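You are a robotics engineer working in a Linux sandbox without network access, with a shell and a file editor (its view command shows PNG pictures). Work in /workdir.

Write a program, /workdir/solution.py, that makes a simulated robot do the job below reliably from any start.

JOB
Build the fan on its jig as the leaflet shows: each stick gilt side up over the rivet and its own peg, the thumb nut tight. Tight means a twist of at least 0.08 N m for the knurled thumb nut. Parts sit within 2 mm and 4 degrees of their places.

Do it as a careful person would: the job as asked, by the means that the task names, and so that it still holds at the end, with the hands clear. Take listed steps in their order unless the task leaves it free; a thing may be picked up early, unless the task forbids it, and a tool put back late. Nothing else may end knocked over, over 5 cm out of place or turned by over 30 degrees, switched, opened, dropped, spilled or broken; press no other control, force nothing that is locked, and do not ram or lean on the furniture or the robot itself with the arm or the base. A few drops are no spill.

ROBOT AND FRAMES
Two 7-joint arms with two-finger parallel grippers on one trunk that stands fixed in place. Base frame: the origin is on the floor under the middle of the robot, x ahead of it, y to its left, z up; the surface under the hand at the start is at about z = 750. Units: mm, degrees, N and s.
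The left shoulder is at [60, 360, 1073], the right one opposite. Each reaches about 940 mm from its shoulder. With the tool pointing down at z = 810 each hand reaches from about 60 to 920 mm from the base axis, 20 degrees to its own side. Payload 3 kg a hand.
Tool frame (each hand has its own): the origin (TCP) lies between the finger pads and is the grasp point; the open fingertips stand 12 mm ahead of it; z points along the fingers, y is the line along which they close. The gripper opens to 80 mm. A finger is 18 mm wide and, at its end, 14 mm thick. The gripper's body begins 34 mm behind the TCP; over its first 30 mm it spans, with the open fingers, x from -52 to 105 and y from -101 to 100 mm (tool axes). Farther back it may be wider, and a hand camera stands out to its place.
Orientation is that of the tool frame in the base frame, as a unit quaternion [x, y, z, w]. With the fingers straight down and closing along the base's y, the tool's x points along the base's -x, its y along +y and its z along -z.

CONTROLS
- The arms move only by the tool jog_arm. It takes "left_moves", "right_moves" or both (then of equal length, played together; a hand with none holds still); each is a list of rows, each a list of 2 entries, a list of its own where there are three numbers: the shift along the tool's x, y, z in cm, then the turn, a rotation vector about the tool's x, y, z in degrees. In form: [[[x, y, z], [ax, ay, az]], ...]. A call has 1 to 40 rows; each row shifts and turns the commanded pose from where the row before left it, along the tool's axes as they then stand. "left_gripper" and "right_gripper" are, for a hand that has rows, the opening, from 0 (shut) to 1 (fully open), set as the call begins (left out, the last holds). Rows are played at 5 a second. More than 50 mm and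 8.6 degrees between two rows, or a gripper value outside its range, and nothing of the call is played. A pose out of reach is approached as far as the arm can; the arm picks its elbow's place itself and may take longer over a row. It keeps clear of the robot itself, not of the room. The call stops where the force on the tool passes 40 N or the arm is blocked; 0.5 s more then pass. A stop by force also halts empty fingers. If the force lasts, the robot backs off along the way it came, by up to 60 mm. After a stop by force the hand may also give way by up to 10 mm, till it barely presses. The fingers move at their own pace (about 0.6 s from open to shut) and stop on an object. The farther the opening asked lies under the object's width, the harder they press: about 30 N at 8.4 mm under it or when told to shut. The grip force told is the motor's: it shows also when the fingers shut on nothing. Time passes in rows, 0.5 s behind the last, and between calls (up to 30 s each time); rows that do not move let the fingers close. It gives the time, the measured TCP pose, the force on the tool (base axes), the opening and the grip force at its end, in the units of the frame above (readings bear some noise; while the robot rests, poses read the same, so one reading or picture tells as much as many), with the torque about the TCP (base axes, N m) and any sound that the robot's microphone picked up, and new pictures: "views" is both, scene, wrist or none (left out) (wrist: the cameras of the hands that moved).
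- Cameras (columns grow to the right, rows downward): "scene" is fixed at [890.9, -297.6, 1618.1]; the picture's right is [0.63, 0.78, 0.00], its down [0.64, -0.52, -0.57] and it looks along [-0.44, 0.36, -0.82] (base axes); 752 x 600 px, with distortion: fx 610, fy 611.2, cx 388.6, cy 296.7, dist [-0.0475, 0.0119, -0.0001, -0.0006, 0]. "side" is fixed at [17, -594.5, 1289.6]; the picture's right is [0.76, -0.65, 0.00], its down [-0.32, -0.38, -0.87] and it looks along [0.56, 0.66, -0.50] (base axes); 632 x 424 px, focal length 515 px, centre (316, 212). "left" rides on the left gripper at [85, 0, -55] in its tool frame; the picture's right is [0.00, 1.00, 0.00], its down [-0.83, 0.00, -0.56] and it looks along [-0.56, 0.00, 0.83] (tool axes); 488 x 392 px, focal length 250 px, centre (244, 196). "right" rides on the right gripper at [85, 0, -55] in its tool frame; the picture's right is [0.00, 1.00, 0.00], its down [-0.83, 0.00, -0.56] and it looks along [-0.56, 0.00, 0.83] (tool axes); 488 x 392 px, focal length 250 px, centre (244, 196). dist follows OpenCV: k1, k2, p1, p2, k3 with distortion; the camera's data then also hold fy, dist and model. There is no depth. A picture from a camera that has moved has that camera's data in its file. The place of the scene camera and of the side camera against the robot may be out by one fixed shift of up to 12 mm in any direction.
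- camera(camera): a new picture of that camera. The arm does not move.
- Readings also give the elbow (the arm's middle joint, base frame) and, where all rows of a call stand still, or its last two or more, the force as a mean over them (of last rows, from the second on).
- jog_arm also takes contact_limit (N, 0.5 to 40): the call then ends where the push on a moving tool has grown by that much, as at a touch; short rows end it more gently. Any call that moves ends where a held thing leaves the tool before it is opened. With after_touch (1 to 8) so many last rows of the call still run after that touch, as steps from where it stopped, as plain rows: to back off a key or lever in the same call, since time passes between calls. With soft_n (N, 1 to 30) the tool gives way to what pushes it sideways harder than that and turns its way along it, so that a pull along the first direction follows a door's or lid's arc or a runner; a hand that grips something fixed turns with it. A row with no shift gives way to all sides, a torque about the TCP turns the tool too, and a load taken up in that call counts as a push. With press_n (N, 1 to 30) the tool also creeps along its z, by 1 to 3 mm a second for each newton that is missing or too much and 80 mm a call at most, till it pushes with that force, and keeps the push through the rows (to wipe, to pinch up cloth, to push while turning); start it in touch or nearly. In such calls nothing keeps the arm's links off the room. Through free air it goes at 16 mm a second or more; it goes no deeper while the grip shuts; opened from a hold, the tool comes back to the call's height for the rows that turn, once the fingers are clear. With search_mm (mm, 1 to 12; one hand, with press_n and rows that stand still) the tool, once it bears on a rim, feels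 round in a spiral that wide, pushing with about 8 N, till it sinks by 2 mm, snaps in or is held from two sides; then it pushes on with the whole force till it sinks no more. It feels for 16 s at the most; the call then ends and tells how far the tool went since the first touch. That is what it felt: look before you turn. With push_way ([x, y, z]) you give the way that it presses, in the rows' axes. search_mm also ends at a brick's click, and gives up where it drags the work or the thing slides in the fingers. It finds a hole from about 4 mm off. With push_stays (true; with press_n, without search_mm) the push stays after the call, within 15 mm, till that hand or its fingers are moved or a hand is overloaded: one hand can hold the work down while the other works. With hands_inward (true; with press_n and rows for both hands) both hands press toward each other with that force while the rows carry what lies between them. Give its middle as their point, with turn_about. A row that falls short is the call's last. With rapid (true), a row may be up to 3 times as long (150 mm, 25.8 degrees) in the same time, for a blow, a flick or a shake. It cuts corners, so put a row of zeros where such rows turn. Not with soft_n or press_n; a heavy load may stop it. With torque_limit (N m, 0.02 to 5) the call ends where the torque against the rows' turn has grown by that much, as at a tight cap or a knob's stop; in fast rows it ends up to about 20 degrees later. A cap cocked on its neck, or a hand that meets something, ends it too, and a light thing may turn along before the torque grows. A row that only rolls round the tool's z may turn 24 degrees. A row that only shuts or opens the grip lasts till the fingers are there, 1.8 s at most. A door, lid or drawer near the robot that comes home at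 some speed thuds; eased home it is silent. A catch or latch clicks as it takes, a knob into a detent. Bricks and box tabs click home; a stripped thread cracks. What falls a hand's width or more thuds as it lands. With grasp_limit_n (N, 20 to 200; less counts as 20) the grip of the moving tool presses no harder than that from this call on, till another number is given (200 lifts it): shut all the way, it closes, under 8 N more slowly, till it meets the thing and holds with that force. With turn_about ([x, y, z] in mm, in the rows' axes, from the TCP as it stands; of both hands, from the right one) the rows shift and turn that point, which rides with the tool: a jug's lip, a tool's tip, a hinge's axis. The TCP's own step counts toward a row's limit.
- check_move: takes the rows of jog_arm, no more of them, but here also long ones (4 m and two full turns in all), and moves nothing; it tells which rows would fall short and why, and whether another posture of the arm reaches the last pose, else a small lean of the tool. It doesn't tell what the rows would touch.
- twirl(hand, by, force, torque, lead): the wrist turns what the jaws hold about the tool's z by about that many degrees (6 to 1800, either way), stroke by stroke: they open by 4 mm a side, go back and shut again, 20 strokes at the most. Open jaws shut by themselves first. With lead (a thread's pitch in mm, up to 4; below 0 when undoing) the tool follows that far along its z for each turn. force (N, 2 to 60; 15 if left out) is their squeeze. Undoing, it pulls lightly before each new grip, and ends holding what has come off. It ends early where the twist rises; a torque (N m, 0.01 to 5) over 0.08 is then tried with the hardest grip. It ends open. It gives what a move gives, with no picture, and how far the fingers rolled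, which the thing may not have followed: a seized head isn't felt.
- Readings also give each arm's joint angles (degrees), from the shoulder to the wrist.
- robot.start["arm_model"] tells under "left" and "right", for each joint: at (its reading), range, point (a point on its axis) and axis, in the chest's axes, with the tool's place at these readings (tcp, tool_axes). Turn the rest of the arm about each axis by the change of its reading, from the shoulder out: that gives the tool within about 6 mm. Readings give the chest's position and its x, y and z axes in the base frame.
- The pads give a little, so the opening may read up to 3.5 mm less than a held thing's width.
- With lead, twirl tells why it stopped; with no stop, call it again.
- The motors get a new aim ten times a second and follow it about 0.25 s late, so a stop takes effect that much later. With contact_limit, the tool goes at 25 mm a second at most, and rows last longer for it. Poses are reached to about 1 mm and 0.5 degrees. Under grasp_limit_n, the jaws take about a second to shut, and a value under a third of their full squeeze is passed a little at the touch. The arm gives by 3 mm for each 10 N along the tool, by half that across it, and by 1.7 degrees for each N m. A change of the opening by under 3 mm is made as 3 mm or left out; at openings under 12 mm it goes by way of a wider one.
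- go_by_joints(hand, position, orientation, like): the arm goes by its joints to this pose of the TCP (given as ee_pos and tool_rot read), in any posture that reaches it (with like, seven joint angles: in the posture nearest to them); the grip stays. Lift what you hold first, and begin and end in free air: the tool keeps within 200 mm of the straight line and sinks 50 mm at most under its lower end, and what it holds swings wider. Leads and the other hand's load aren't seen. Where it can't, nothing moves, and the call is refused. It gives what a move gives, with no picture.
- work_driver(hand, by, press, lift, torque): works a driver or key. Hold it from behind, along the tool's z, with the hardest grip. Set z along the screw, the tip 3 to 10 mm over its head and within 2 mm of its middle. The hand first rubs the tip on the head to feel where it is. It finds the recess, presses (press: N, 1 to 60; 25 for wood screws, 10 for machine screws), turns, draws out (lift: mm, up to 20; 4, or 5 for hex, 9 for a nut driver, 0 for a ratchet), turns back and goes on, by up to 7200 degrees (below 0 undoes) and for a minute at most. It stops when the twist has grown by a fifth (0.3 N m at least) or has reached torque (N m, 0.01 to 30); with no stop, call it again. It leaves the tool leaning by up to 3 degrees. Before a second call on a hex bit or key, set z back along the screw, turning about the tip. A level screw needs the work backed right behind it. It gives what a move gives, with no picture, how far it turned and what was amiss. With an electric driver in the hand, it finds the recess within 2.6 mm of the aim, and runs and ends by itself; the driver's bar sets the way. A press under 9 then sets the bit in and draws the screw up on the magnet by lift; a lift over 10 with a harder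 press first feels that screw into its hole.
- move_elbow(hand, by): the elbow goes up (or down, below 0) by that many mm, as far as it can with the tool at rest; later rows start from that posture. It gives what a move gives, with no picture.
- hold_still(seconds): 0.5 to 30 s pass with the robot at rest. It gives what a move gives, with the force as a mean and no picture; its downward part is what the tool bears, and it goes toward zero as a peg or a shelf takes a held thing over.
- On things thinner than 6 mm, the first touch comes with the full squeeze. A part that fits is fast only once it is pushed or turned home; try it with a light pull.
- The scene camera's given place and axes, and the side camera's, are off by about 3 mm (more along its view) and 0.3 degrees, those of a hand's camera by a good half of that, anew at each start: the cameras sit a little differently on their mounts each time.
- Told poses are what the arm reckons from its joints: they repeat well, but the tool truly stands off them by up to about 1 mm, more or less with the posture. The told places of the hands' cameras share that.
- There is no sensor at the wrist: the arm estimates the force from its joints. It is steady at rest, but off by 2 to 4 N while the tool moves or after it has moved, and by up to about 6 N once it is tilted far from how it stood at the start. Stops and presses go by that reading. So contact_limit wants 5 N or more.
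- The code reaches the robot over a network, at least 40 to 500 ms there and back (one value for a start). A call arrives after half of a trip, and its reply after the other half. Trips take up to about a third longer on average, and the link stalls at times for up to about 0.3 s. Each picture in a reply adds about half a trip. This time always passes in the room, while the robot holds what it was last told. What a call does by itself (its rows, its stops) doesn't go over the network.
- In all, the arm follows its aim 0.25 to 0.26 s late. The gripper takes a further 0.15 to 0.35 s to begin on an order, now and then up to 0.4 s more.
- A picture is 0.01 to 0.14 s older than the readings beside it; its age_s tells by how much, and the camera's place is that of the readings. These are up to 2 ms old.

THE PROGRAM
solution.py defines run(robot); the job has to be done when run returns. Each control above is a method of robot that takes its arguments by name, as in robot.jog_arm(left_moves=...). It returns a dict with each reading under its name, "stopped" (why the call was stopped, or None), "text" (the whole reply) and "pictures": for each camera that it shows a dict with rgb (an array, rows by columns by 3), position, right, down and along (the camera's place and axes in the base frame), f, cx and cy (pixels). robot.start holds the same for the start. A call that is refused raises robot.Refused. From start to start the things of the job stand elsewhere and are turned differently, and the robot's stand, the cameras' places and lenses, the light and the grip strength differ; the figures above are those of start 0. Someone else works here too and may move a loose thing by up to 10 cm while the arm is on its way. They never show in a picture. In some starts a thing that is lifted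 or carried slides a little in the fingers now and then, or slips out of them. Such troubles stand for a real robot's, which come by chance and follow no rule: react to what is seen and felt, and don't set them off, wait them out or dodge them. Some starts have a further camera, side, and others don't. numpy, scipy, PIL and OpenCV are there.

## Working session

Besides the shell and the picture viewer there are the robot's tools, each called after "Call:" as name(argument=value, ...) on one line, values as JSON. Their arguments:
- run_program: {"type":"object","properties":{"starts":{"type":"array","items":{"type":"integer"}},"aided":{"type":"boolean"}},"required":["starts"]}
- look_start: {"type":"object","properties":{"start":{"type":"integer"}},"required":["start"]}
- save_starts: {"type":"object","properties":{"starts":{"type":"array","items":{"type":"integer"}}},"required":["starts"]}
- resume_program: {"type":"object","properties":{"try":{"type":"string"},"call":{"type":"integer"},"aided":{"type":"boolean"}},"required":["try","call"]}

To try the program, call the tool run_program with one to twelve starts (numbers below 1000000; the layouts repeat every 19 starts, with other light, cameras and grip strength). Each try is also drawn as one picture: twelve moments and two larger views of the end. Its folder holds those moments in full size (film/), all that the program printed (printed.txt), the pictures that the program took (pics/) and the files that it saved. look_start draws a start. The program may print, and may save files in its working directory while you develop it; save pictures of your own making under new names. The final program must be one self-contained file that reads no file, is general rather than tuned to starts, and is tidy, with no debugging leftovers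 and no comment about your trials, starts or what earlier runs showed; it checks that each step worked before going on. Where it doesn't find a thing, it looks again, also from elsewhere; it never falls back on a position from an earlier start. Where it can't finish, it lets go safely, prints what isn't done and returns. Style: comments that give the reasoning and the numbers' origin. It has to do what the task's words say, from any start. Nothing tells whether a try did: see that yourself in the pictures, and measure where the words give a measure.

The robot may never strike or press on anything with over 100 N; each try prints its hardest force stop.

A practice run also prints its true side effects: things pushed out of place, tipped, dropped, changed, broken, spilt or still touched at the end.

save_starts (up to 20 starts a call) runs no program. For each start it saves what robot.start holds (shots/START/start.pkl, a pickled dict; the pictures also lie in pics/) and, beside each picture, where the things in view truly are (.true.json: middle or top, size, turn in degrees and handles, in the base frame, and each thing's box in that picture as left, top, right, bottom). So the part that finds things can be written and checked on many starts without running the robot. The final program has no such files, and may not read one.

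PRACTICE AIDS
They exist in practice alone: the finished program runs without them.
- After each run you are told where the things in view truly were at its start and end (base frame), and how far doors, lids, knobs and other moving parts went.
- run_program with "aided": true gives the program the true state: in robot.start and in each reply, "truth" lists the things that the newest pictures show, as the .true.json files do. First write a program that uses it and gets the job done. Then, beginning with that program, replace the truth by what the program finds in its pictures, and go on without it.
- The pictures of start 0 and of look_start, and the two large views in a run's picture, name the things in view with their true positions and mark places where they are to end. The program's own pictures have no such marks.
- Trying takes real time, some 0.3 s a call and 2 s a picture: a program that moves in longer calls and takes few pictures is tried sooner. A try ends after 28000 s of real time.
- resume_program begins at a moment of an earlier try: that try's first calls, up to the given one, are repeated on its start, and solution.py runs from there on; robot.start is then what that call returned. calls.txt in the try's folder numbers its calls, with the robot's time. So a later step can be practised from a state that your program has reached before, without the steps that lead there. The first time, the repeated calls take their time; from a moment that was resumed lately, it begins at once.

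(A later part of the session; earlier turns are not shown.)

```bash
cd /workdir; cat src/40_hand.py src/45_room.py; cat dev/wrap.py dev/xdrop.py
```

```text
# ----------------------------------------------------------------------------------------------
# Moving a hand
# ----------------------------------------------------------------------------------------------

FULL_OPENING = 80.0
FINGERTIP = 12.0           # ahead of the TCP
WRIST_MIDDLE = -45.0       # of the last joint's range, -209 to 119 degrees
ROW_MM, ROW_DEGREES = 45.0, 8.0  # just inside what a row may take


def row(shift=(0, 0, 0), spin=(0, 0, 0)):
    return [[float(mm) / 10 for mm in shift], [float(degrees) for degrees in spin]]


STILL = row()


class Trouble(Exception):
    """A step went wrong in a way that a fresh look and another go may mend."""


class OutOfReach(Trouble):
    pass


class Hand:
    def __init__(self, robot, side):
        self.robot, self.side = robot, side
        self.sign = 1 if side == "left" else -1
        self.shoulder = np.array([60.0, 360.0 * self.sign, 1073.0])
        self.mount = CAMERA_PLACE
        self.load = None  # what the hand holds, and its pose in the tool frame
        self.note(robot.start)
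        self.home, self.home_joints = self.pose, self.joints

    def note(self, reply):
        self.reply = reply
        self.pose = Pose(reply[f"{self.side}_ee_pos"],
                         Rotation.from_quat(reply[f"{self.side}_tool_rot"]).as_matrix())
        self.opening = reply[f"{self.side}_width"]
        self.force = np.array(reply[f"{self.side}_force"])
        self.joints = reply[f"{self.side}_joint angles"]
        self.stopped = reply.get("stopped")

    def jog(self, rows, opening=None, **options):
        if opening is not None:
            options[f"{self.side}_gripper"] = float(np.clip(opening / FULL_OPENING, 0, 1))
        for first in range(0, len(rows), 40):
            self.note(self.robot.jog_arm(**{f"{self.side}_moves": rows[first:first + 40],
                                            "views": "none", **options}))
            if self.stopped:
                break

    def look(self):
        """A picture taken at rest."""
        self.jog([STILL] * 2, views="wrist")
        return View(self.reply["pictures"][self.side], self.pose.pos, self.mount, self.opening)

    def set_opening(self, opening, **options):
        self.jog([STILL] * 6, opening, **options)

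    def grip_edges(self, width):
        """Takes a thin thing by its edges, part way at first: fingers that miss would climb on it and wedge."""
        wide = self.opening
        self.set_opening(width - 5.5)
        if abs(self.opening - (width - 1)) > 2.5:
            self.release(wide)
            raise Trouble(f"the {self.side} hand's fingers did not meet the edges")
        self.set_opening(0)

    def check_grip(self):
        if self.opening < 2.0:
            self.load = None
            raise Trouble(f"the {self.side} hand has lost what it held")

    def release(self, opening):
        self.set_opening(opening)
        self.load = None
        self.move(self.pose.raised(40), step=15)

    def hang(self, rot):
        """How far the hand, with what it holds, reaches under the TCP when it is turned so."""
        points = [finger_points(self.opening), HAND_BODY]
        if self.load:
            thing, held = self.load
            points += [held.apply(body) for body in (STICK_BODIES if thing in ORDER else thing.bodies)]
        return -(np.vstack(points) @ rot[2]).min()

    def easy_heading(self, pose, wrist=WRIST_MIDDLE):
        """The heading at which the last joint would read `wrist`: it reads against the arm's bearing."""
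        return bearing(pose.pos - self.shoulder) + self.sign * wrist

    def strain(self, pose):
        """How far (degrees) the last joint would stand from the middle of its range at a pose."""
        return abs(wrap(heading_and_swing(pose.rot)[0] - self.easy_heading(pose)))

    def windings(self, goals):
        """The numbers of whole turns, best first, that can be added on the way through these goals.

        The last joint goes 164 degrees either way, and the elbow can add about 45 to that.
        """
        heading = self.easy_heading(self.pose, self.joints[6])
        for pose in (self.pose, *goals):
            heading += wrap(heading_and_swing(pose.rot)[0] - heading)
        strain = {turns: abs(heading + 360 * turns - self.easy_heading(goals[-1])) for turns in (0, -1, 1)}
        return sorted((turns for turns in strain if strain[turns] < 210),
                      key=lambda turns: strain[turns] + 35 * abs(turns))

    def rows(self, goals, step=ROW_MM, turns=0):
        """Rows along straight legs through the goals, with whole turns added on the third or last leg."""
        rows, here = [], self.pose
        for leg, goal in enumerate(goals):
            start, (heading, swing) = here, heading_and_swing(here.rot)
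            to_heading, to_swing = heading_and_swing(goal.rot)
            spin = wrap(to_heading - heading) + 360 * turns * (leg == min(2, len(goals) - 1))
            angle = abs(spin) + np.linalg.norm(to_swing - swing)
            count = max(1, math.ceil(max(start.gap(goal)[0] / step,
                                         angle / ROW_DEGREES / max(step / ROW_MM, 1))))
            for share in np.arange(1, count + 1) / count:
                there = Pose(start.pos + share * (goal.pos - start.pos),
                             turn(z=heading + share * spin) @ turn(*(swing + share * (to_swing - swing))) @ DOWN)
                change, here = here.inverse() @ there, there
                rows.append(row(change.pos, rotation_vector(change.rot)))
        return rows

    def reaches(self, goals, turns=0):
        reply = self.robot.check_move(**{f"{self.side}_moves": self.rows(goals, 4 * ROW_MM, turns)})
        if 'short' in reply['text']: log('    check',turns,reply['text'][:300])
        return f"{self.side} hand would fall short" not in reply

    def winding(self, goals):
        """The whole turns with which the hand gets through these goals; None if it doesn't."""
        return next((turns for turns in self.windings(goals) if self.reaches(goals, turns)), None)

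    def move(self, *goals, step=ROW_MM, turns=0, **options):
        self.jog(self.rows(goals, step, turns) + [STILL] * 2, **options)

    def settle(self, goal, point=(0, 0, 0), rounds=5):
        """Takes out what is left to a goal near by, for a point that is given in the tool frame.

        The arm moves in steps of 1 mm and 0.5 degrees, but has half a millimetre of slack. So a step
        too far and one back end half-way between, and the readings tell when the point is there.
        """
        for count in range(rounds):
            change = self.pose.inverse() @ goal
            spin = rotation_vector(change.rot)
            spin = np.where(np.abs(spin) > 0.35, np.round(2 * spin) / 2, 0)
            miss = change.apply(point) - turn(*spin) @ point
            near = np.abs(miss) < np.array([0.22, 0.22, 0.55]) + 0.04 * count
            if near.all() and not spin.any():
                break
            steps = np.where(near, 0, np.sign(miss) * np.maximum(np.round(np.abs(miss)), 1))
            self.jog([row(steps, spin)] + [STILL] * 2)

    def advance(self, depth, limit=7.0, **options):
        """Goes along the fingers, slowly, and stops at a touch. Tells whether there was one."""
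        depth = round(depth)
        self.jog([row((0, 0, 2))] * (depth // 2) + [row((0, 0, depth % 2)), STILL], contact_limit=limit,
                 **options)
        return self.stopped is not None

    def press(self):
        """Presses lightly on what the tool has just touched. Gives the height at which it then rests."""
        self.jog([STILL] * 4, press_n=6)
        return self.pose.pos[2]

    def rest(self, free_force):
        """Makes the fingertips, which a touch may have backed off, lie on a surface with next to no force."""
        self.press()
        give = math.floor(0.3 * (self.force - free_force) @ -self.pose.rot[:, 2] + 0.1)  # 0.3 mm a newton
        self.jog([row((0, 0, -max(give, 0))), STILL, STILL])

    def lower(self, depth, limit=7.0, step=2.0, **options):
        """Goes straight down, slowly, and stops at a touch. Tells whether there was one."""
        self.jog(self.rows([self.pose.raised(-depth)], step) + [STILL], contact_limit=limit, **options)
        return self.stopped is not None


# ----------------------------------------------------------------------------------------------
# What lies where, and how much room that leaves a hand
# ----------------------------------------------------------------------------------------------

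# Heights are known to a millimetre, places to several, so room overhead counts four times.
HEADROOM = 4.0

# The lower corners and edges of the gripper's body, the block behind it, the camera and the wrist.
HAND_BODY = np.array([(x, y, z) for x in (-22, 22) for y in range(-104, 105, 26) for z in (-32, -66, -110)]
                     + [(-54, y, z) for y in (-20, 0, 20) for z in (-43, -85)]
                     + [(x, y, z) for x, z in ((60, -50), (100, -48), (115, -69)) for y in (-17, 17)]
                     + list(lathe(((46, -110), (46, -170)), 8)), float)


def finger_points(opening):
    """The fingertips, over the whole of their way from this opening to a small part."""
    return np.array([(x, side * y, z) for x in (-9, 0, 9) for side in (1, -1) for z in (FINGERTIP, -5)
                     for y in np.linspace(8, opening / 2 + 14, 4)])


def block(pose, corners, top):
    """A convex block that stands on the table, as planes; its top is `top` over the pose's own level.

    The largest of the planes' values at a point is the point's distance.
    """
    lid = HEADROOM * wall(pose.apply(top * UP), pose.rot[:, 2])
    corners = pose.apply(np.column_stack([corners, np.zeros(len(corners))]))[:, :2]
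    normals = unit(np.roll(corners, -1, axis=0) - corners)[:, ::-1] * [1, -1]
    return np.vstack([np.column_stack([normals, np.zeros(len(corners)), -np.sum(normals * corners, axis=1)]), lid])


def wall(point, normal):
    return np.append(normal, -np.dot(point, normal))[None]


def distance_to(blocks, points):
    return np.min([np.max(points @ planes[:, :3].T + planes[:, 3], axis=-1) for planes in blocks], axis=0)


def height_of(blocks, points, margin=0.0):
    """The top of the highest block at each of these places."""
    points = np.asarray(points)[..., :2]
    return np.max([np.where(np.all(points @ planes[:-1, :2].T + planes[:-1, 3] < margin, axis=-1),
                            -(points @ planes[-1, :2] + planes[-1, 3]) / planes[-1, 2], 0)
                   for planes in blocks], axis=0)


class Room:
    def __init__(self, board, jig, laid):
        self.board, self.jig = board, jig
        self.laid = laid  # poses, in the jig's frame, of the sticks that are on it
        self.sticks = []  # colour and pose of the loose sticks
        self.smalls = {}  # poses of the rivet and the nut, by name, while they lie loose
        self.rivet_in, self.nut_on = True, len(laid) == len(ORDER)  # till a close look tells otherwise

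    @property
    def felt(self):
        return self.board.pos[2]

    def laid_poses(self):
        return [self.jig @ place for place in self.laid]

    def stick_poses(self):
        return [pose for _, pose in self.sticks] + self.laid_poses()

    def top(self):
        """The height of the highest thing on the board."""
        tips = [pose.apply(STICK_BODIES[k])[:, 2].max() for pose in self.stick_poses() for k in (0, 1)]
        return max([self.felt + SEAT_FLOOR + RIVET_LENGTH + NUT_HEIGHT * self.nut_on, *tips])

    def floors(self, wanted=None):
        """What a thing can lie on; `wanted` is a pose of a thing that is to be left out."""
        blocks = [HEADROOM * wall((self.felt - BOARD_THICKNESS) * UP, UP),
                  block(self.board, square(1.0) * BOARD_HALF, 0), block(self.jig, PLATE, SEAT_FLOOR)]
        blocks += [block(self.board, rail, RAIL_TOP) for rail in RAILS]
        return blocks + [block(pose, piece, 0) for pose in self.stick_poses() if pose is not wanted
                         for piece in STICK_PIECES]

    def ground(self, point):
        return float(height_of(self.floors(), point))

    def solids(self, wanted=None):
        """The floors and all that stands on them."""
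        top = SEAT_FLOOR + RIVET_LENGTH + NUT_HEIGHT * self.nut_on if self.rivet_in else SEAT_TOP
        blocks = self.floors(wanted) + [block(self.jig, square(SEAT_OUTER), top)]
        for shoulder in map(peg_shoulder, range(len(ORDER))):
            blocks.append(block(self.jig, square(PEG_RADIUS) + shoulder[:2], shoulder[2] + PIN_HEIGHT))
        for part in (RIVET, NUT):
            if self.smalls.get(part.name, wanted) is not wanted:
                corners = self.smalls[part.name].apply(np.vstack(part.bodies))
                size = np.ptp(corners, axis=0)
                blocks.append(block(Pose(corners.min(axis=0) + size / 2), square(0.5) * size[:2], size[2] / 2))
        return blocks

    def walls(self):
        """The leaflet leans back behind the board, and furniture may stand close to its ends."""
        leaflet = wall(self.board.apply((BOARD_HALF[0] + 20, 0, -BOARD_THICKNESS)),
                       self.board.rot @ turn(y=27) @ (-1, 0, 0))
        return [leaflet] + [wall(self.board.apply((0, side * (BOARD_HALF[1] + 25), 0)),
                                 self.board.rot @ (0, -side, 0)) for side in (1, -1)]

    def room_for(self, points, tools, wanted=None):
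        """The least room, in mm, that points of the tool have at each of these tool poses."""
        places = np.array([tool.apply(points) for tool in tools])
        return distance_to(self.solids(wanted) + self.walls(), places).min(axis=1)

    def clearance(self, tools, opening, wanted=None):
        """The fingers always come close to what they pick from, so the body's room counts on from there."""
        fingers, body = (self.room_for(points, tools, wanted) for points in (finger_points(opening), HAND_BODY))
        return np.where(fingers < 4, np.minimum(fingers, body), np.minimum(body, 20))

    def rack_places(self):
        """Poses at which a stick would lie across the rails, and the room that each leaves round it."""
        places = [self.board @ level((x, side * 215, RAIL_TOP + STICK_THICKNESS), side * 90)
                  for side in (1, -1) for x in range(-130, 136, 5)]
        rim = np.array([place.apply(STICK_RIMS[::5, :3]) - 6 * UP for place in places])
        return places, distance_to(self.solids()[3 + len(RAILS):], rim).min(axis=1)

    def yellow_things(self):
        """Bodies that could be taken for a brass part: the pegs, the seat and the sticks' blades."""
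        bodies = [self.jig.apply(lathe(((9, PLATE_TOP - shoulder[2]), (9, 0), (4, PIN_HEIGHT + 2)), 8) + shoulder)
                  for shoulder in map(peg_shoulder, range(len(ORDER)))]
        side = [(x, y, z) for x in (SEAT_INNER - 0.5, SEAT_OUTER + 1) for y in (-SEAT_OUTER - 1, SEAT_OUTER + 1)
                for z in (SEAT_FLOOR, SEAT_TOP)]
        bodies += [(self.jig @ level((0, 0, 0), yaw)).apply(side) for yaw in (0, 90, 180, 270)]
        if self.rivet_in:
            bodies.append(self.jig.apply(lathe(((12, SEAT_TOP), (6, SEAT_FLOOR + RIVET_LENGTH + 3)), 8)))
        colours = [colour for colour, _ in self.sticks] + list(ORDER)
        for colour, pose in zip(colours, self.stick_poses()):
            margin = 1.15 if colour == "yellow" else 0.0
            blade = [(152 + 1.1 * (x - 152), margin * y, 0) for x, y in STICK_PIECES[1]]
            bodies.append(pose.apply(blade + [(x, y, 0) for x, _, half in DIAMONDS for y in (-half, half)]))
        return bodies

    def turning_room(self, pose):
        """The nearest pose at which a hand with a stick in it can turn right round."""
        local = self.board.inverse().apply(pose.pos)
        local[:2] = np.clip(local[:2], (-110, -280), (60, 280))
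        return Pose(self.board.apply(local), pose.rot)


# ---- development wrapper ----
import pickle as _pickle
np.set_printoptions(suppress=True,linewidth=200,precision=2)
def log(*a):
    with open('log.txt','a') as f: print(*a,file=f)
def P(p): return "None" if p is None else f"({p.pos[0]:.2f},{p.pos[1]:.2f},{p.pos[2]:.2f}) yaw {p.yaw:.2f} tilt {p.tilt:.2f}"
_n=[0]; TRUTH={}
_note=Hand.note
def _note2(self,reply):
    _note(self,reply)
    h,s=heading_and_swing(self.pose.rot)
    log(f"    {self.side[0]} t={reply.get('time_s')} {self.pose.pos} h {h:.1f} sw {s[:2]} w {self.opening} gf {reply.get(self.side+'_gripper_force')} f {self.force} q {np.round(self.joints).astype(int)}", self.stopped or '', *[l for l in reply.get('text','').split('\n') if 'sound' in l.lower() or 'heard' in l.lower()])
    if reply.get('truth'): TRUTH['now']=reply['truth']
Hand.note=_note2
_look=Hand.look
def _look2(self,*a,**k):
    v=_look(self,*a,**k); _n[0]+=1; v.n=_n[0]
    pic=dict(self.reply['pictures'][self.side]); rgb=pic.pop('rgb')
    cv2.imwrite(f'v{_n[0]:03d}.png',np.asarray(rgb)[...,::-1])
    _pickle.dump(dict(pic=pic,p=self.pose.pos,m=self.mount,w=self.opening,side=self.side,truth=self.reply.get('truth')),open(f'v{_n[0]:03d}.pkl','wb'))
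    log(f'  look v{_n[0]:03d}')
    return v
Hand.look=_look2
def things(t):
    if isinstance(t,dict):
        if 'things' in t: return t['things']
        return [x for v in t.values() for x in things(v)]
    return t
def true(name,t=None):
    return [x for x in things(t or TRUTH['now']) if name in x['name']]
def tlog(*names):
    if not TRUTH: return
    for n in names:
        for x in true(n): log('  TRUE',x['name'],x['centre'],x['yaw'],x['tilt'],x['foot_top_z'])

import random as _random
_travel=Builder.travel; _dropped=set(); _rng=_random.Random()
DROP_P=1.0; DROP_SMALL=False; MISPLACE=(2,6)
def _travel2(self,hand,goal,above=0.0,then=(),**o):
    if hand.load and (DROP_SMALL or hand.load[0] in ORDER):
        key=(hand.load[0] if isinstance(hand.load[0],str) else hand.load[0].name,self.count)
        if key not in _dropped:
            _dropped.add(key)
            route=self.route(hand,goal.raised(above)); turns=hand.winding([*route,goal,*then])
            if turns is not None and _rng.random()<DROP_P:
                rows=hand.rows(route,turns=turns)
                k=_rng.randint(1,max(1,len(rows)-2))
                log('DROP',key,k,len(rows))
                hand.jog(rows[:k]); hand.jog(rows[k:k+4],opening=hand.opening+8); hand.jog([STILL]*4,opening=0)
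                log('DROPPED',hand.pose.pos); tlog(key[0])
                raise Trouble('dev drop')
    return _travel(self,hand,goal,above,then,**o)
Builder.travel=_travel2
_sink=Builder.sink_stick; _mis=set()
def _sink2(self,hand,ledge,height):
    if self.count in MISPLACE and self.count not in _mis:
        _mis.add(self.count); log('MISPLACE')
        ledge=ledge@level((0,0,0),_rng.choice((-1.6,1.6)))
        hand.move(over_ledge(ledge,hand.load[1],height,4),step=2)
    return _sink(self,hand,ledge,height)
Builder.sink_stick=_sink2
```

```bash
cd /workdir; sed -n 1,400p src/50_job.py
```

```text
# ----------------------------------------------------------------------------------------------
# The job
# ----------------------------------------------------------------------------------------------

# From here the hand cameras, looking straight down, cover the table within the arms' reach.
SURVEY = {"right": ((620, -220), (420, -220)), "left": ((620, 420), (620, 100), (420, 100), (420, 420))}
SURVEY_HEIGHT = 1090.0
# Each new go at a step that failed looks from somewhere else.
SHIFTS = ((0, 0), (0, -30), (-40, 0), (30, -60), (-30, -60), (40, 0), (0, -90), (-60, -30))
LOOK_HEIGHT = 48.0  # of the TCP over its grasp, for the last look at a part
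SMALL_OPENING, STICK_OPENING = 32.0, 34.0
# Leans at which the block behind the gripper, and the camera, come within 5 mm of the table.
STEEPEST = (-50.0, 31.0)
# A stick is held by its shank, this far from the hole, with the fingertips this far under its face.
STICK_GRIP, GRIP_DEPTH = 44, 3.7
LEDGE = 24.2  # height over the rivet's foot at which the thread ends on the thicker, plain shank
# Pitch and roll that take a stick past that ledge: at 13 degrees the 2 mm wall of its hole overhangs by
# the ledge's width, and at 19 the hole gets too narrow. LEAN_ON is the play and the arm's scatter.
TILTS, LEAN_ON = [(15, 15), (15, -15), (11, 11), (11, -11), (15, 0)], 1.6
THREAD_PITCH = 0.8
TIGHT, TIGHTENING = 0.08, 0.25  # N m: what the job asks, and what is put on, for a margin
# Offsets at which the rivet's head, with its half a millimetre of play, is tried in the seat.
SEARCH = ((0, 0), (-0.6, 0), (0.6, 0), (0, 0.6), (0, -0.6), (-1.2, 0), (1.2, 0))


# A way to take a stick. Its width is as the pads meet it, and the depth is that of the fingertips under
# its face. Only a firm grasp will do for threading.
Grasp = collections.namedtuple("Grasp", "tool opening width depth firm merit")


def overhead(x, y, z):
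    """The tool pose that has the camera at this place, looking straight down."""
    rot = facing(0, -CAMERA_LEAN)
    return Pose((x, y, z) - rot @ CAMERA_PLACE, rot)


def fingertip_depth(rot):
    """How far the fingertips' lowest corner lies under the TCP."""
    return -(finger_points(0) @ rot[2]).min()


def over_ledge(ledge, held, height, pitch=0.0, roll=0.0, lean=0.0):
    """The tool pose that has a stick's hole this high over the ledge, tilted about the hole's middle."""
    middle = Pose((-lean, -np.sign(roll) * lean, height + STICK_THICKNESS / 2), turn(y=-pitch) @ turn(x=roll))
    return ledge @ middle @ Pose(STICK_THICKNESS / 2 * UP) @ held.inverse()


def past_ledge(ledge, held, pitch, roll, steps=5):
    """Tool poses that take a stick from the rivet's thread down onto its thicker, plain shank.

    The hole has 0.7 mm of play on the thread but only 0.25 on the shank, which is less than the arm
    keeps to. So the stick is tilted and leant against the thread: the upper edge of the hole then
    touches, and that holds the lower edge just clear of the ledge. The rivet rocks a little.
    """
    shares = np.arange(1, steps + 1) / steps
    way = ([(3.5, k * pitch, k * roll, k * LEAN_ON) for k in shares]
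           + [(3.5 - 4.9 * k, pitch, roll, LEAN_ON) for k in shares]
           + [(-2.2 + 0.8 * k, 4 + k * (pitch - 4), k * roll, k * LEAN_ON) for k in 1 - shares])
    return [over_ledge(ledge, held, *station) for station in way]


def twist_reached(stopped):
    """The torque at which twirl says that it ended."""
    if stopped and "rose to the torque" in stopped:
        return TIGHTENING
    told = re.search(r"about ([\d.]+) N m", stopped or "")
    return float(told[1]) if told else 0.0


class Builder:
    def __init__(self, robot):
        self.robot = robot
        self.hands = [Hand(robot, "left"), Hand(robot, "right")]
        self.room = None
        self.count, self.nut_tight = 0, False  # count: sticks laid
        self.tried = []  # grasps that came to nothing

    # -- getting about ---------------------------------------------------------------------------

    def route(self, hand, goal):
        """Up, across and down to a goal. The third leg, on which the hand turns, is where there is room.

        A load is carried just clear of everything, so that a fall is short.
        """
        height = self.room.top() + 10 + max(hand.hang(hand.pose.rot), hand.hang(goal.rot))
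        start, end = (pose.raised(max(0.0, height - pose.pos[2])) for pose in (hand.pose, goal))
        if hand.windings([goal]) != [0] or start.gap(end)[1] > 10 or abs(start.pos[2] - end.pos[2]) > 60:
            return [start, self.room.turning_room(start), self.room.turning_room(end), end, goal]
        return [start, start, end, end, goal]

    def travel(self, hand, goal, above=0.0, then=(), **options):
        """Goes to a place `above` a goal, in such a way that the goal and the poses `then` stay in reach."""
        goal, then = goal.raised(above), [goal, *then]
        route = self.route(hand, goal)
        turns = hand.winding([*route, *then])
        if turns is not None:
            hand.move(*route, turns=turns, **options)
            if hand.stopped:
                raise Trouble(f"the {hand.side} hand was {hand.stopped}")
        if turns is None or hand.pose.gap(goal)[0] > 5 or hand.pose.gap(goal)[1] > 3:
            raise OutOfReach(f"the {hand.side} hand does not get there")

    def withdraw(self, hand, goal):
        """Goes to a place high over the table, as nearly as the arm can."""
        route = self.route(hand, goal)
        hand.move(*route, turns=hand.windings(route)[0])

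    def untwist(self, hand):
        """Near its shoulder an arm may twist its first and third joints against each other and lose reach."""
        if abs(hand.joints[2]) > 50 and not hand.load:
            log('UNTWIST',hand.side,hand.joints)
            self.withdraw(hand, hand.home)
            with contextlib.suppress(self.robot.Refused):
                hand.note(self.robot.go_by_joints(hand=hand.side, position=hand.home.pos.tolist(),
                                                  orientation=Rotation.from_matrix(hand.home.rot).as_quat().tolist(),
                                                  like=hand.home_joints))

    def park(self, hand):
        place = self.room.board.apply((0, hand.sign * (BOARD_HALF[1] + 10), 0))
        goal = Pose((540, place[1], 1050), facing(0))
        if hand.pose.gap(goal)[0] > 20:
            self.untwist(hand)
            self.withdraw(hand, goal)

    def choose(self, tools, merits, hands=None):
        """The hand, and the number of the best of these tool poses that it reaches.

        Poses with a merit of 1 or less are left out, and so are those close to one that was out of reach.
        The other hand is taken out of the way.
        """
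        costs = {}
        for hand in self.hands if hands is None else hands:
            strain = np.array([hand.strain(tool) for tool in tools])
            stretch = np.linalg.norm(tools[np.argmax(merits)].pos - hand.shoulder)
            costs[hand] = strain / 100 + np.maximum(strain - 135, 0) / 3 + stretch / 20 - merits
        usable = np.flatnonzero(np.asarray(merits) > 1)
        for hand in sorted(costs, key=lambda hand: costs[hand].min()) if len(usable) else ():
            self.park(next(other for other in self.hands if other is not hand))
            self.untwist(hand)
            failed = []
            for index in usable[np.argsort(costs[hand][usable])]:
                if len(failed) < 40 and not tools[index].near(failed, 30, 18):
                    if hand.winding(self.route(hand, tools[index])) is not None:
                        return hand, index
                    failed.append(tools[index])
        raise OutOfReach("no hand can get there")

    # -- looking round ---------------------------------------------------------------------------

    def survey(self, shift=(0, 0)):
        """Finds everything afresh from above, then has a close look at each small brass thing."""
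        views = []
        for hand in reversed(self.hands):
            own = []
            for place in SURVEY[hand.side]:
                goal = overhead(*np.add(place, shift), SURVEY_HEIGHT)
                hand.move(goal, turns=hand.windings([goal])[0], opening=FULL_OPENING)
                own.append(hand.look())
            if hand.mount is CAMERA_PLACE:
                mount = camera_mount(own)
                if mount is None:
                    raise Trouble(f"the {hand.side} camera does not show its fingers")
                hand.mount = mount
            for view in own:
                view.camera.pos = view.tool.apply(hand.mount)
            views += own
        laid = [stick_place(index) for index in range(self.count)]
        board = find_board(views)
        jig = board and find_jig(views, board, laid)
        if not jig:
            raise Trouble("the board or the jig is not to be seen")
        self.room = room = Room(board, jig, laid)
        room.sticks = find_sticks(views, board, room.laid_poses())
        if self.count == 0:
            room.rivet_in = self.rivet_stands()
        elif self.count == len(ORDER):
            room.nut_on = self.nut_height(self.look_at_seat()) is not None
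        spots = []
        for view in views:
            for place, _ in brass_patches(view, room.yellow_things()):
                if on_table(room.board, place) and all(np.linalg.norm(place - spot) > 20 for spot in spots):
                    spots.append(place)
        log('SURVEY',P(board),P(jig),[(c,round(q.pos[2]),round(q.tilt)) for c,q in room.sticks],spots,[h.mount for h in self.hands])
        for spot in spots:
            if len(room.smalls) + room.rivet_in + room.nut_on < 2 and all(
                    np.linalg.norm(pose.pos - spot) > 25 for pose in room.smalls.values()):
                self.inspect(spot)

    def look_closely(self, point, before=None):
        """A view, from as near as there is room, of a small thing that stands on this point.

        If it can be, it is taken across the view `before`.
        """
        tools = [Pose(point + (NUT.grip_height + LOOK_HEIGHT) * UP - back * turn(z=heading)[:, 0],
                      facing(heading, lean)) for heading in range(0, 360, 15) for lean, back in ((0, 0), (20, 9))]
        merits = self.room.clearance(tools, SMALL_OPENING) - np.tile((0, 5), 24)
        if before:
            merits *= [1 - abs(tool.gap(before.tool)[1] - 80) / 100 for tool in tools]
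        hand, index = self.choose(tools, merits)
        self.travel(hand, tools[index], opening=SMALL_OPENING)
        return hand.look()

    def inspect(self, spot):
        """Looks at a place from close by and from two sides, and notes the small parts that lie there."""
        room = self.room
        point = np.append(spot[:2], room.ground(spot))
        try:
            view = self.look_closely(point)
            patches = [patch for place, patch in brass_patches(view, room.yellow_things())
                       if on_table(room.board, place) and np.linalg.norm(place - spot) < 25]
            views = [view, self.look_closely(point, view)] if patches else []
        except OutOfReach:
            return
        for patch in patches:
            found = recognise(views, patch, room.ground)
            if found:
                room.smalls[found[0].name] = found[1]
                log('FOUND',found[0].name,P(found[1])); tlog(found[0].name)

    def check_jig(self, view, stick=None):
        """Takes the jig's place from a close view, which a further stick may partly hide."""
        room = self.room
        cover = [room.jig.inverse() @ stick] if stick else []
        jig, share = fit_outline(lambda eye: jig_outline(eye, room.laid, cover), room.jig, [view],
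                                 (3, 3, 1.0, 0.1, 0.1, 1))
        log('  jig',P(jig),round(share,2))
        if share < 0.5:
            raise Trouble("the jig is not where it was")
        room.jig = level(jig.pos, jig.yaw)

    def check_rivet(self, view):
        """The pose of the rivet in its seat, where it has half a millimetre of play."""
        foot = max(HEAD_HEIGHT, stick_place(self.count).pos[2] - SEAT_FLOOR - STICK_THICKNESS) + 0.5
        seat = self.room.jig.raised(SEAT_FLOOR)
        rivet, share = fit_outline(lambda eye: shank_outline(eye, foot), seat, [view],
                                   (0.4, 0.4, 0.05, 0.05, 0.05, 0.05), (3, 2, 1.5))
        log('  rivet',(seat.inverse()@rivet).pos,round(share,2))
        if share < 0.4:
            raise Trouble("the rivet does not stand in its seat")
        return rivet

    def look_at_seat(self, before=None):
        view = self.look_closely(self.room.jig.apply((0, 0, SEAT_FLOOR + RIVET_LENGTH - NUT.grip_height)), before)
        self.check_jig(view)
        return view

    def rivet_stands(self, view=None):
        """Whether the bare rivet stands in its seat; cocked on the rim it would lean by 12 degrees.

        Toppled along the line of sight it looks much the same, so it is looked at from two sides.
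        """
        for second in (False, True):
            if second or not view:
                view = self.look_at_seat(view)
            seat = self.room.jig.raised(SEAT_FLOOR)
            rivet, share = fit_outline(lambda eye: shank_outline(eye, HEAD_HEIGHT), seat, [view],
                                       (1, 1, 0.3, 3, 3, 0.1))
            brass = brass_share(view, [rivet.apply(lathe(((1.5, HEAD_HEIGHT), (1.5, 30))))])
            log('RIVET',P(seat.inverse()@rivet),round(share,2),round(brass,2)); tlog('rivet')
            if share < 0.6 or brass < 0.6 or rivet.tilt > 5:
                return False
        return True

    def nut_height(self, view):
        """How far the nut stands over the thread's end; None if it isn't on the rivet."""
        end = self.room.jig.raised(SEAT_FLOOR + LEDGE)
        nut, share = max((fit_outline(nut_outline, end.raised(height), [view], (0.5, 0.5, 3, 1, 1, 0.1))
                          for height in (0, 5)), key=lambda fit: fit[1])
        brass = brass_share(view, [nut.apply(NUT_BODIES[0])])
        log('NUT',P(end.inverse()@nut),round(share,2),round(brass,2)); tlog('nut')
        return nut.pos[2] - end.pos[2] if share > 0.6 and brass > 0.4 else None

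    # -- the rivet and the nut -------------------------------------------------------------------

    def grasp_at(self, part, pose, rot, offset=0.0):
        """The tool pose that holds a small part low down, `offset` along the pads from their middle."""
        floor = pose.apply(np.vstack(part.bodies))[:, 2].min()
        if pose.tilt < 30:
            point, height = pose.apply((0, 0, part.grip_height)), part.grip_height - FINGERTIP
        else:
            point, height = pose.apply(part.middle) - 3 * rot[:, 2], 1.5
        return Pose((*(point + offset * rot[:, 0])[:2], floor + height + fingertip_depth(rot)), rot)

    def pick_small(self, part, grasps, merits):
        """Takes a small part by the best of these grasps. Returns the hand and the part's pose in it."""
        room, pose = self.room, self.room.smalls[part.name]
        grasps = grasps + [grasp.raised(4) for grasp in grasps]  # in case something low is in the way
        merits = np.append(merits, merits - 8) - [60 * grasp.near(self.tried, 6, 25) for grasp in grasps]
        clearance = room.clearance(grasps, SMALL_OPENING, pose)
        hand, index = self.choose(grasps, np.where(clearance > 1.5, clearance + merits + 80, 0))
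        log('PICK',part.name,hand.side,P(grasps[index]),heading_and_swing(grasps[index].rot),clearance[index])
        self.tried.append(grasps[index])
        self.travel(hand, grasps[index], above=LOOK_HEIGHT, opening=SMALL_OPENING)
        seen, share = fit_resting(part, pose, hand.look())
        log('  seen',P(seen),round(share,2)); tlog(part.name)
        if share < 0.5:
            raise Trouble(f"the {part.name} is not where it was")
        grasp = grasps[index].shifted((seen.apply(part.middle) - pose.apply(part.middle)) * (1, 1, 0))
        hand.move(grasp.raised(16))
        hand.settle(grasp.raised(16), rounds=1)
        hand.lower(hand.pose.pos[2] - grasp.pos[2])
        if hand.pose.pos[2] > grasp.pos[2] + 4:
            raise Trouble(f"the fingers met something beside the {part.name}")
        hand.set_opening(0)
        held = hand.pose.inverse() @ seen
        held.pos[1] -= held.apply(part.middle)[1]  # the pads have centred it
        del room.smalls[part.name]
        hand.load = part, held
        hand.move(hand.pose.raised(15), step=8)
        hand.check_grip()
        self.tried = []
        return hand, held

    def put_small(self, hand, lean):
        """Sets the small part in a hand down on open felt, with the hand at this lean.

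        The place leaves room to take the part again at the steepest leans, along the way its axis lies.
        """
        room, (part, held) = self.room, hand.load
        across = 90 if abs(held.rot[1, 2]) > 0.7 else 0
        places = room.board.apply([(x, y, 0) for x in range(-150, 151, 25) for y in range(-200, 201, 25)])
        others = room.solids()[2:] + room.walls()
        places = places[distance_to(others, places) > 35]
        tools, room_left = [], []
        for heading in range(0, 360, 30):
            rot = facing(heading + across, lean)
            lowest = max(fingertip_depth(rot), -(held.apply(np.vstack(part.bodies)) @ rot[2]).min())
            offset = (rot @ held.apply(part.middle)) * (1, 1, 0) - (lowest + 0.5) * UP
            puts = [Pose(place - offset, rot) for place in places]
            steep = [[Pose(place + (2 + fingertip_depth(rot)) * UP, rot) for place in places]
                     for rot in (facing(heading, extreme) for extreme in STEEPEST)]
            tools += puts
            room_left.append(np.min([room.clearance(poses, SMALL_OPENING)
                                     for poses in ([put.raised(1.5) for put in puts], *steep)], axis=0))
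        ways = np.array([tool.gap(hand.pose)[0] for tool in tools])
        _, index = self.choose(tools, np.concatenate(room_left) - ways / 200, [hand])
        log('PUT',part.name,P(tools[index]),heading_and_swing(tools[index].rot),np.concatenate(room_left)[index])
        self.travel(hand, tools[index], above=12)
        hand.check_grip()
        hand.lower(12)
        spot = (hand.pose @ held).apply(part.middle)
        hand.release(SMALL_OPENING)
        return spot

    def fetch_small(self, part):
        """Takes a small part upright, with the fingers straight down and on its axis.

        One that lies on its side or upside down is first turned up, a quarter turn at a time, by
        taking it at one steepest lean and setting it down at the other. One that is hemmed in is first
        moved to open felt.
        """
        for _ in range(6):
            if part.name not in self.room.smalls:
                raise Trouble(f"the {part.name} is not to be seen")
            pose = self.room.smalls[part.name]
            axis, lying = pose.rot[:, 2], 30 < pose.tilt < 150
            if lying:
                skews = [(side + skew, -abs(skew) / 4) for side in (0, 180) for skew in (-12, -6, 0, 6, 12)]
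                headings = [(bearing(axis) + skew, merit) for skew, merit in skews]
            else:
                headings = [(heading, 0) for heading in range(0, 360, 10)]
            options = []  # merit, orientation, offset
            for heading, merit in headings:
                options += [(merit - abs(offset) / 4, facing(heading, lean), offset)
                            for lean in (-20, 0, 20) for offset in (-4, 0, 4)]
                if pose.tilt < 30:
                    options.append((100, facing(heading), 0))
                for lean, other in (STEEPEST, STEEPEST[::-1]):
                    turned = facing(heading, other) @ facing(heading, lean).T @ axis
                    if angle_between(turned, UP) < pose.tilt - 60:
                        options.append((100 + merit, facing(heading, lean), 0))
            if lying and part is NUT:
                options += [(-2, facing(bearing(axis) + side), 0) for side in (90, -90)]
            grasps = [self.grasp_at(part, pose, rot, offset) for _, rot, offset in options]
            hand, held = self.pick_small(part, grasps, np.array([option[0] for option in options]))
            lean = -heading_and_swing(hand.pose.rot)[1][1]
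            if pose.tilt < 30 and abs(lean) < 5 and abs(held.pos[0]) < 2.5:
                return hand, held
            if not -30 < lean < 25:
                lean = STEEPEST[int(lean < 0)]
            self.inspect(self.put_small(hand, lean))
        raise Trouble(f"the {part.name} does not stand up")

    def check_small(self, hand, view, doubt=0.7):
        """Where the rivet or the nut sits in the fingers; `doubt` is that of its height there, in mm."""
        hand.check_grip()
        part, held = hand.load
        pose, share = fit_outline(part.outline, view.tool @ held, [view], (1.5, 1, doubt, 0.5, 1, 4), (6, 4, 2, 1.5))
        log('  held',P(held),'->',P(view.tool.inverse()@pose),round(share,2))
        hand.load = part, view.tool.inverse() @ pose
        if share < 0.5 or pose.tilt > 5:
            raise Trouble(f"the {part.name} has slid in the fingers")
        return hand.load[1]

    def seat_rivet(self):
        """Sets the rivet's square head in the seat, whose floor is the jig's plate.

        A touch on the plate beside the seat tells the height at which the head is home, and with that
```

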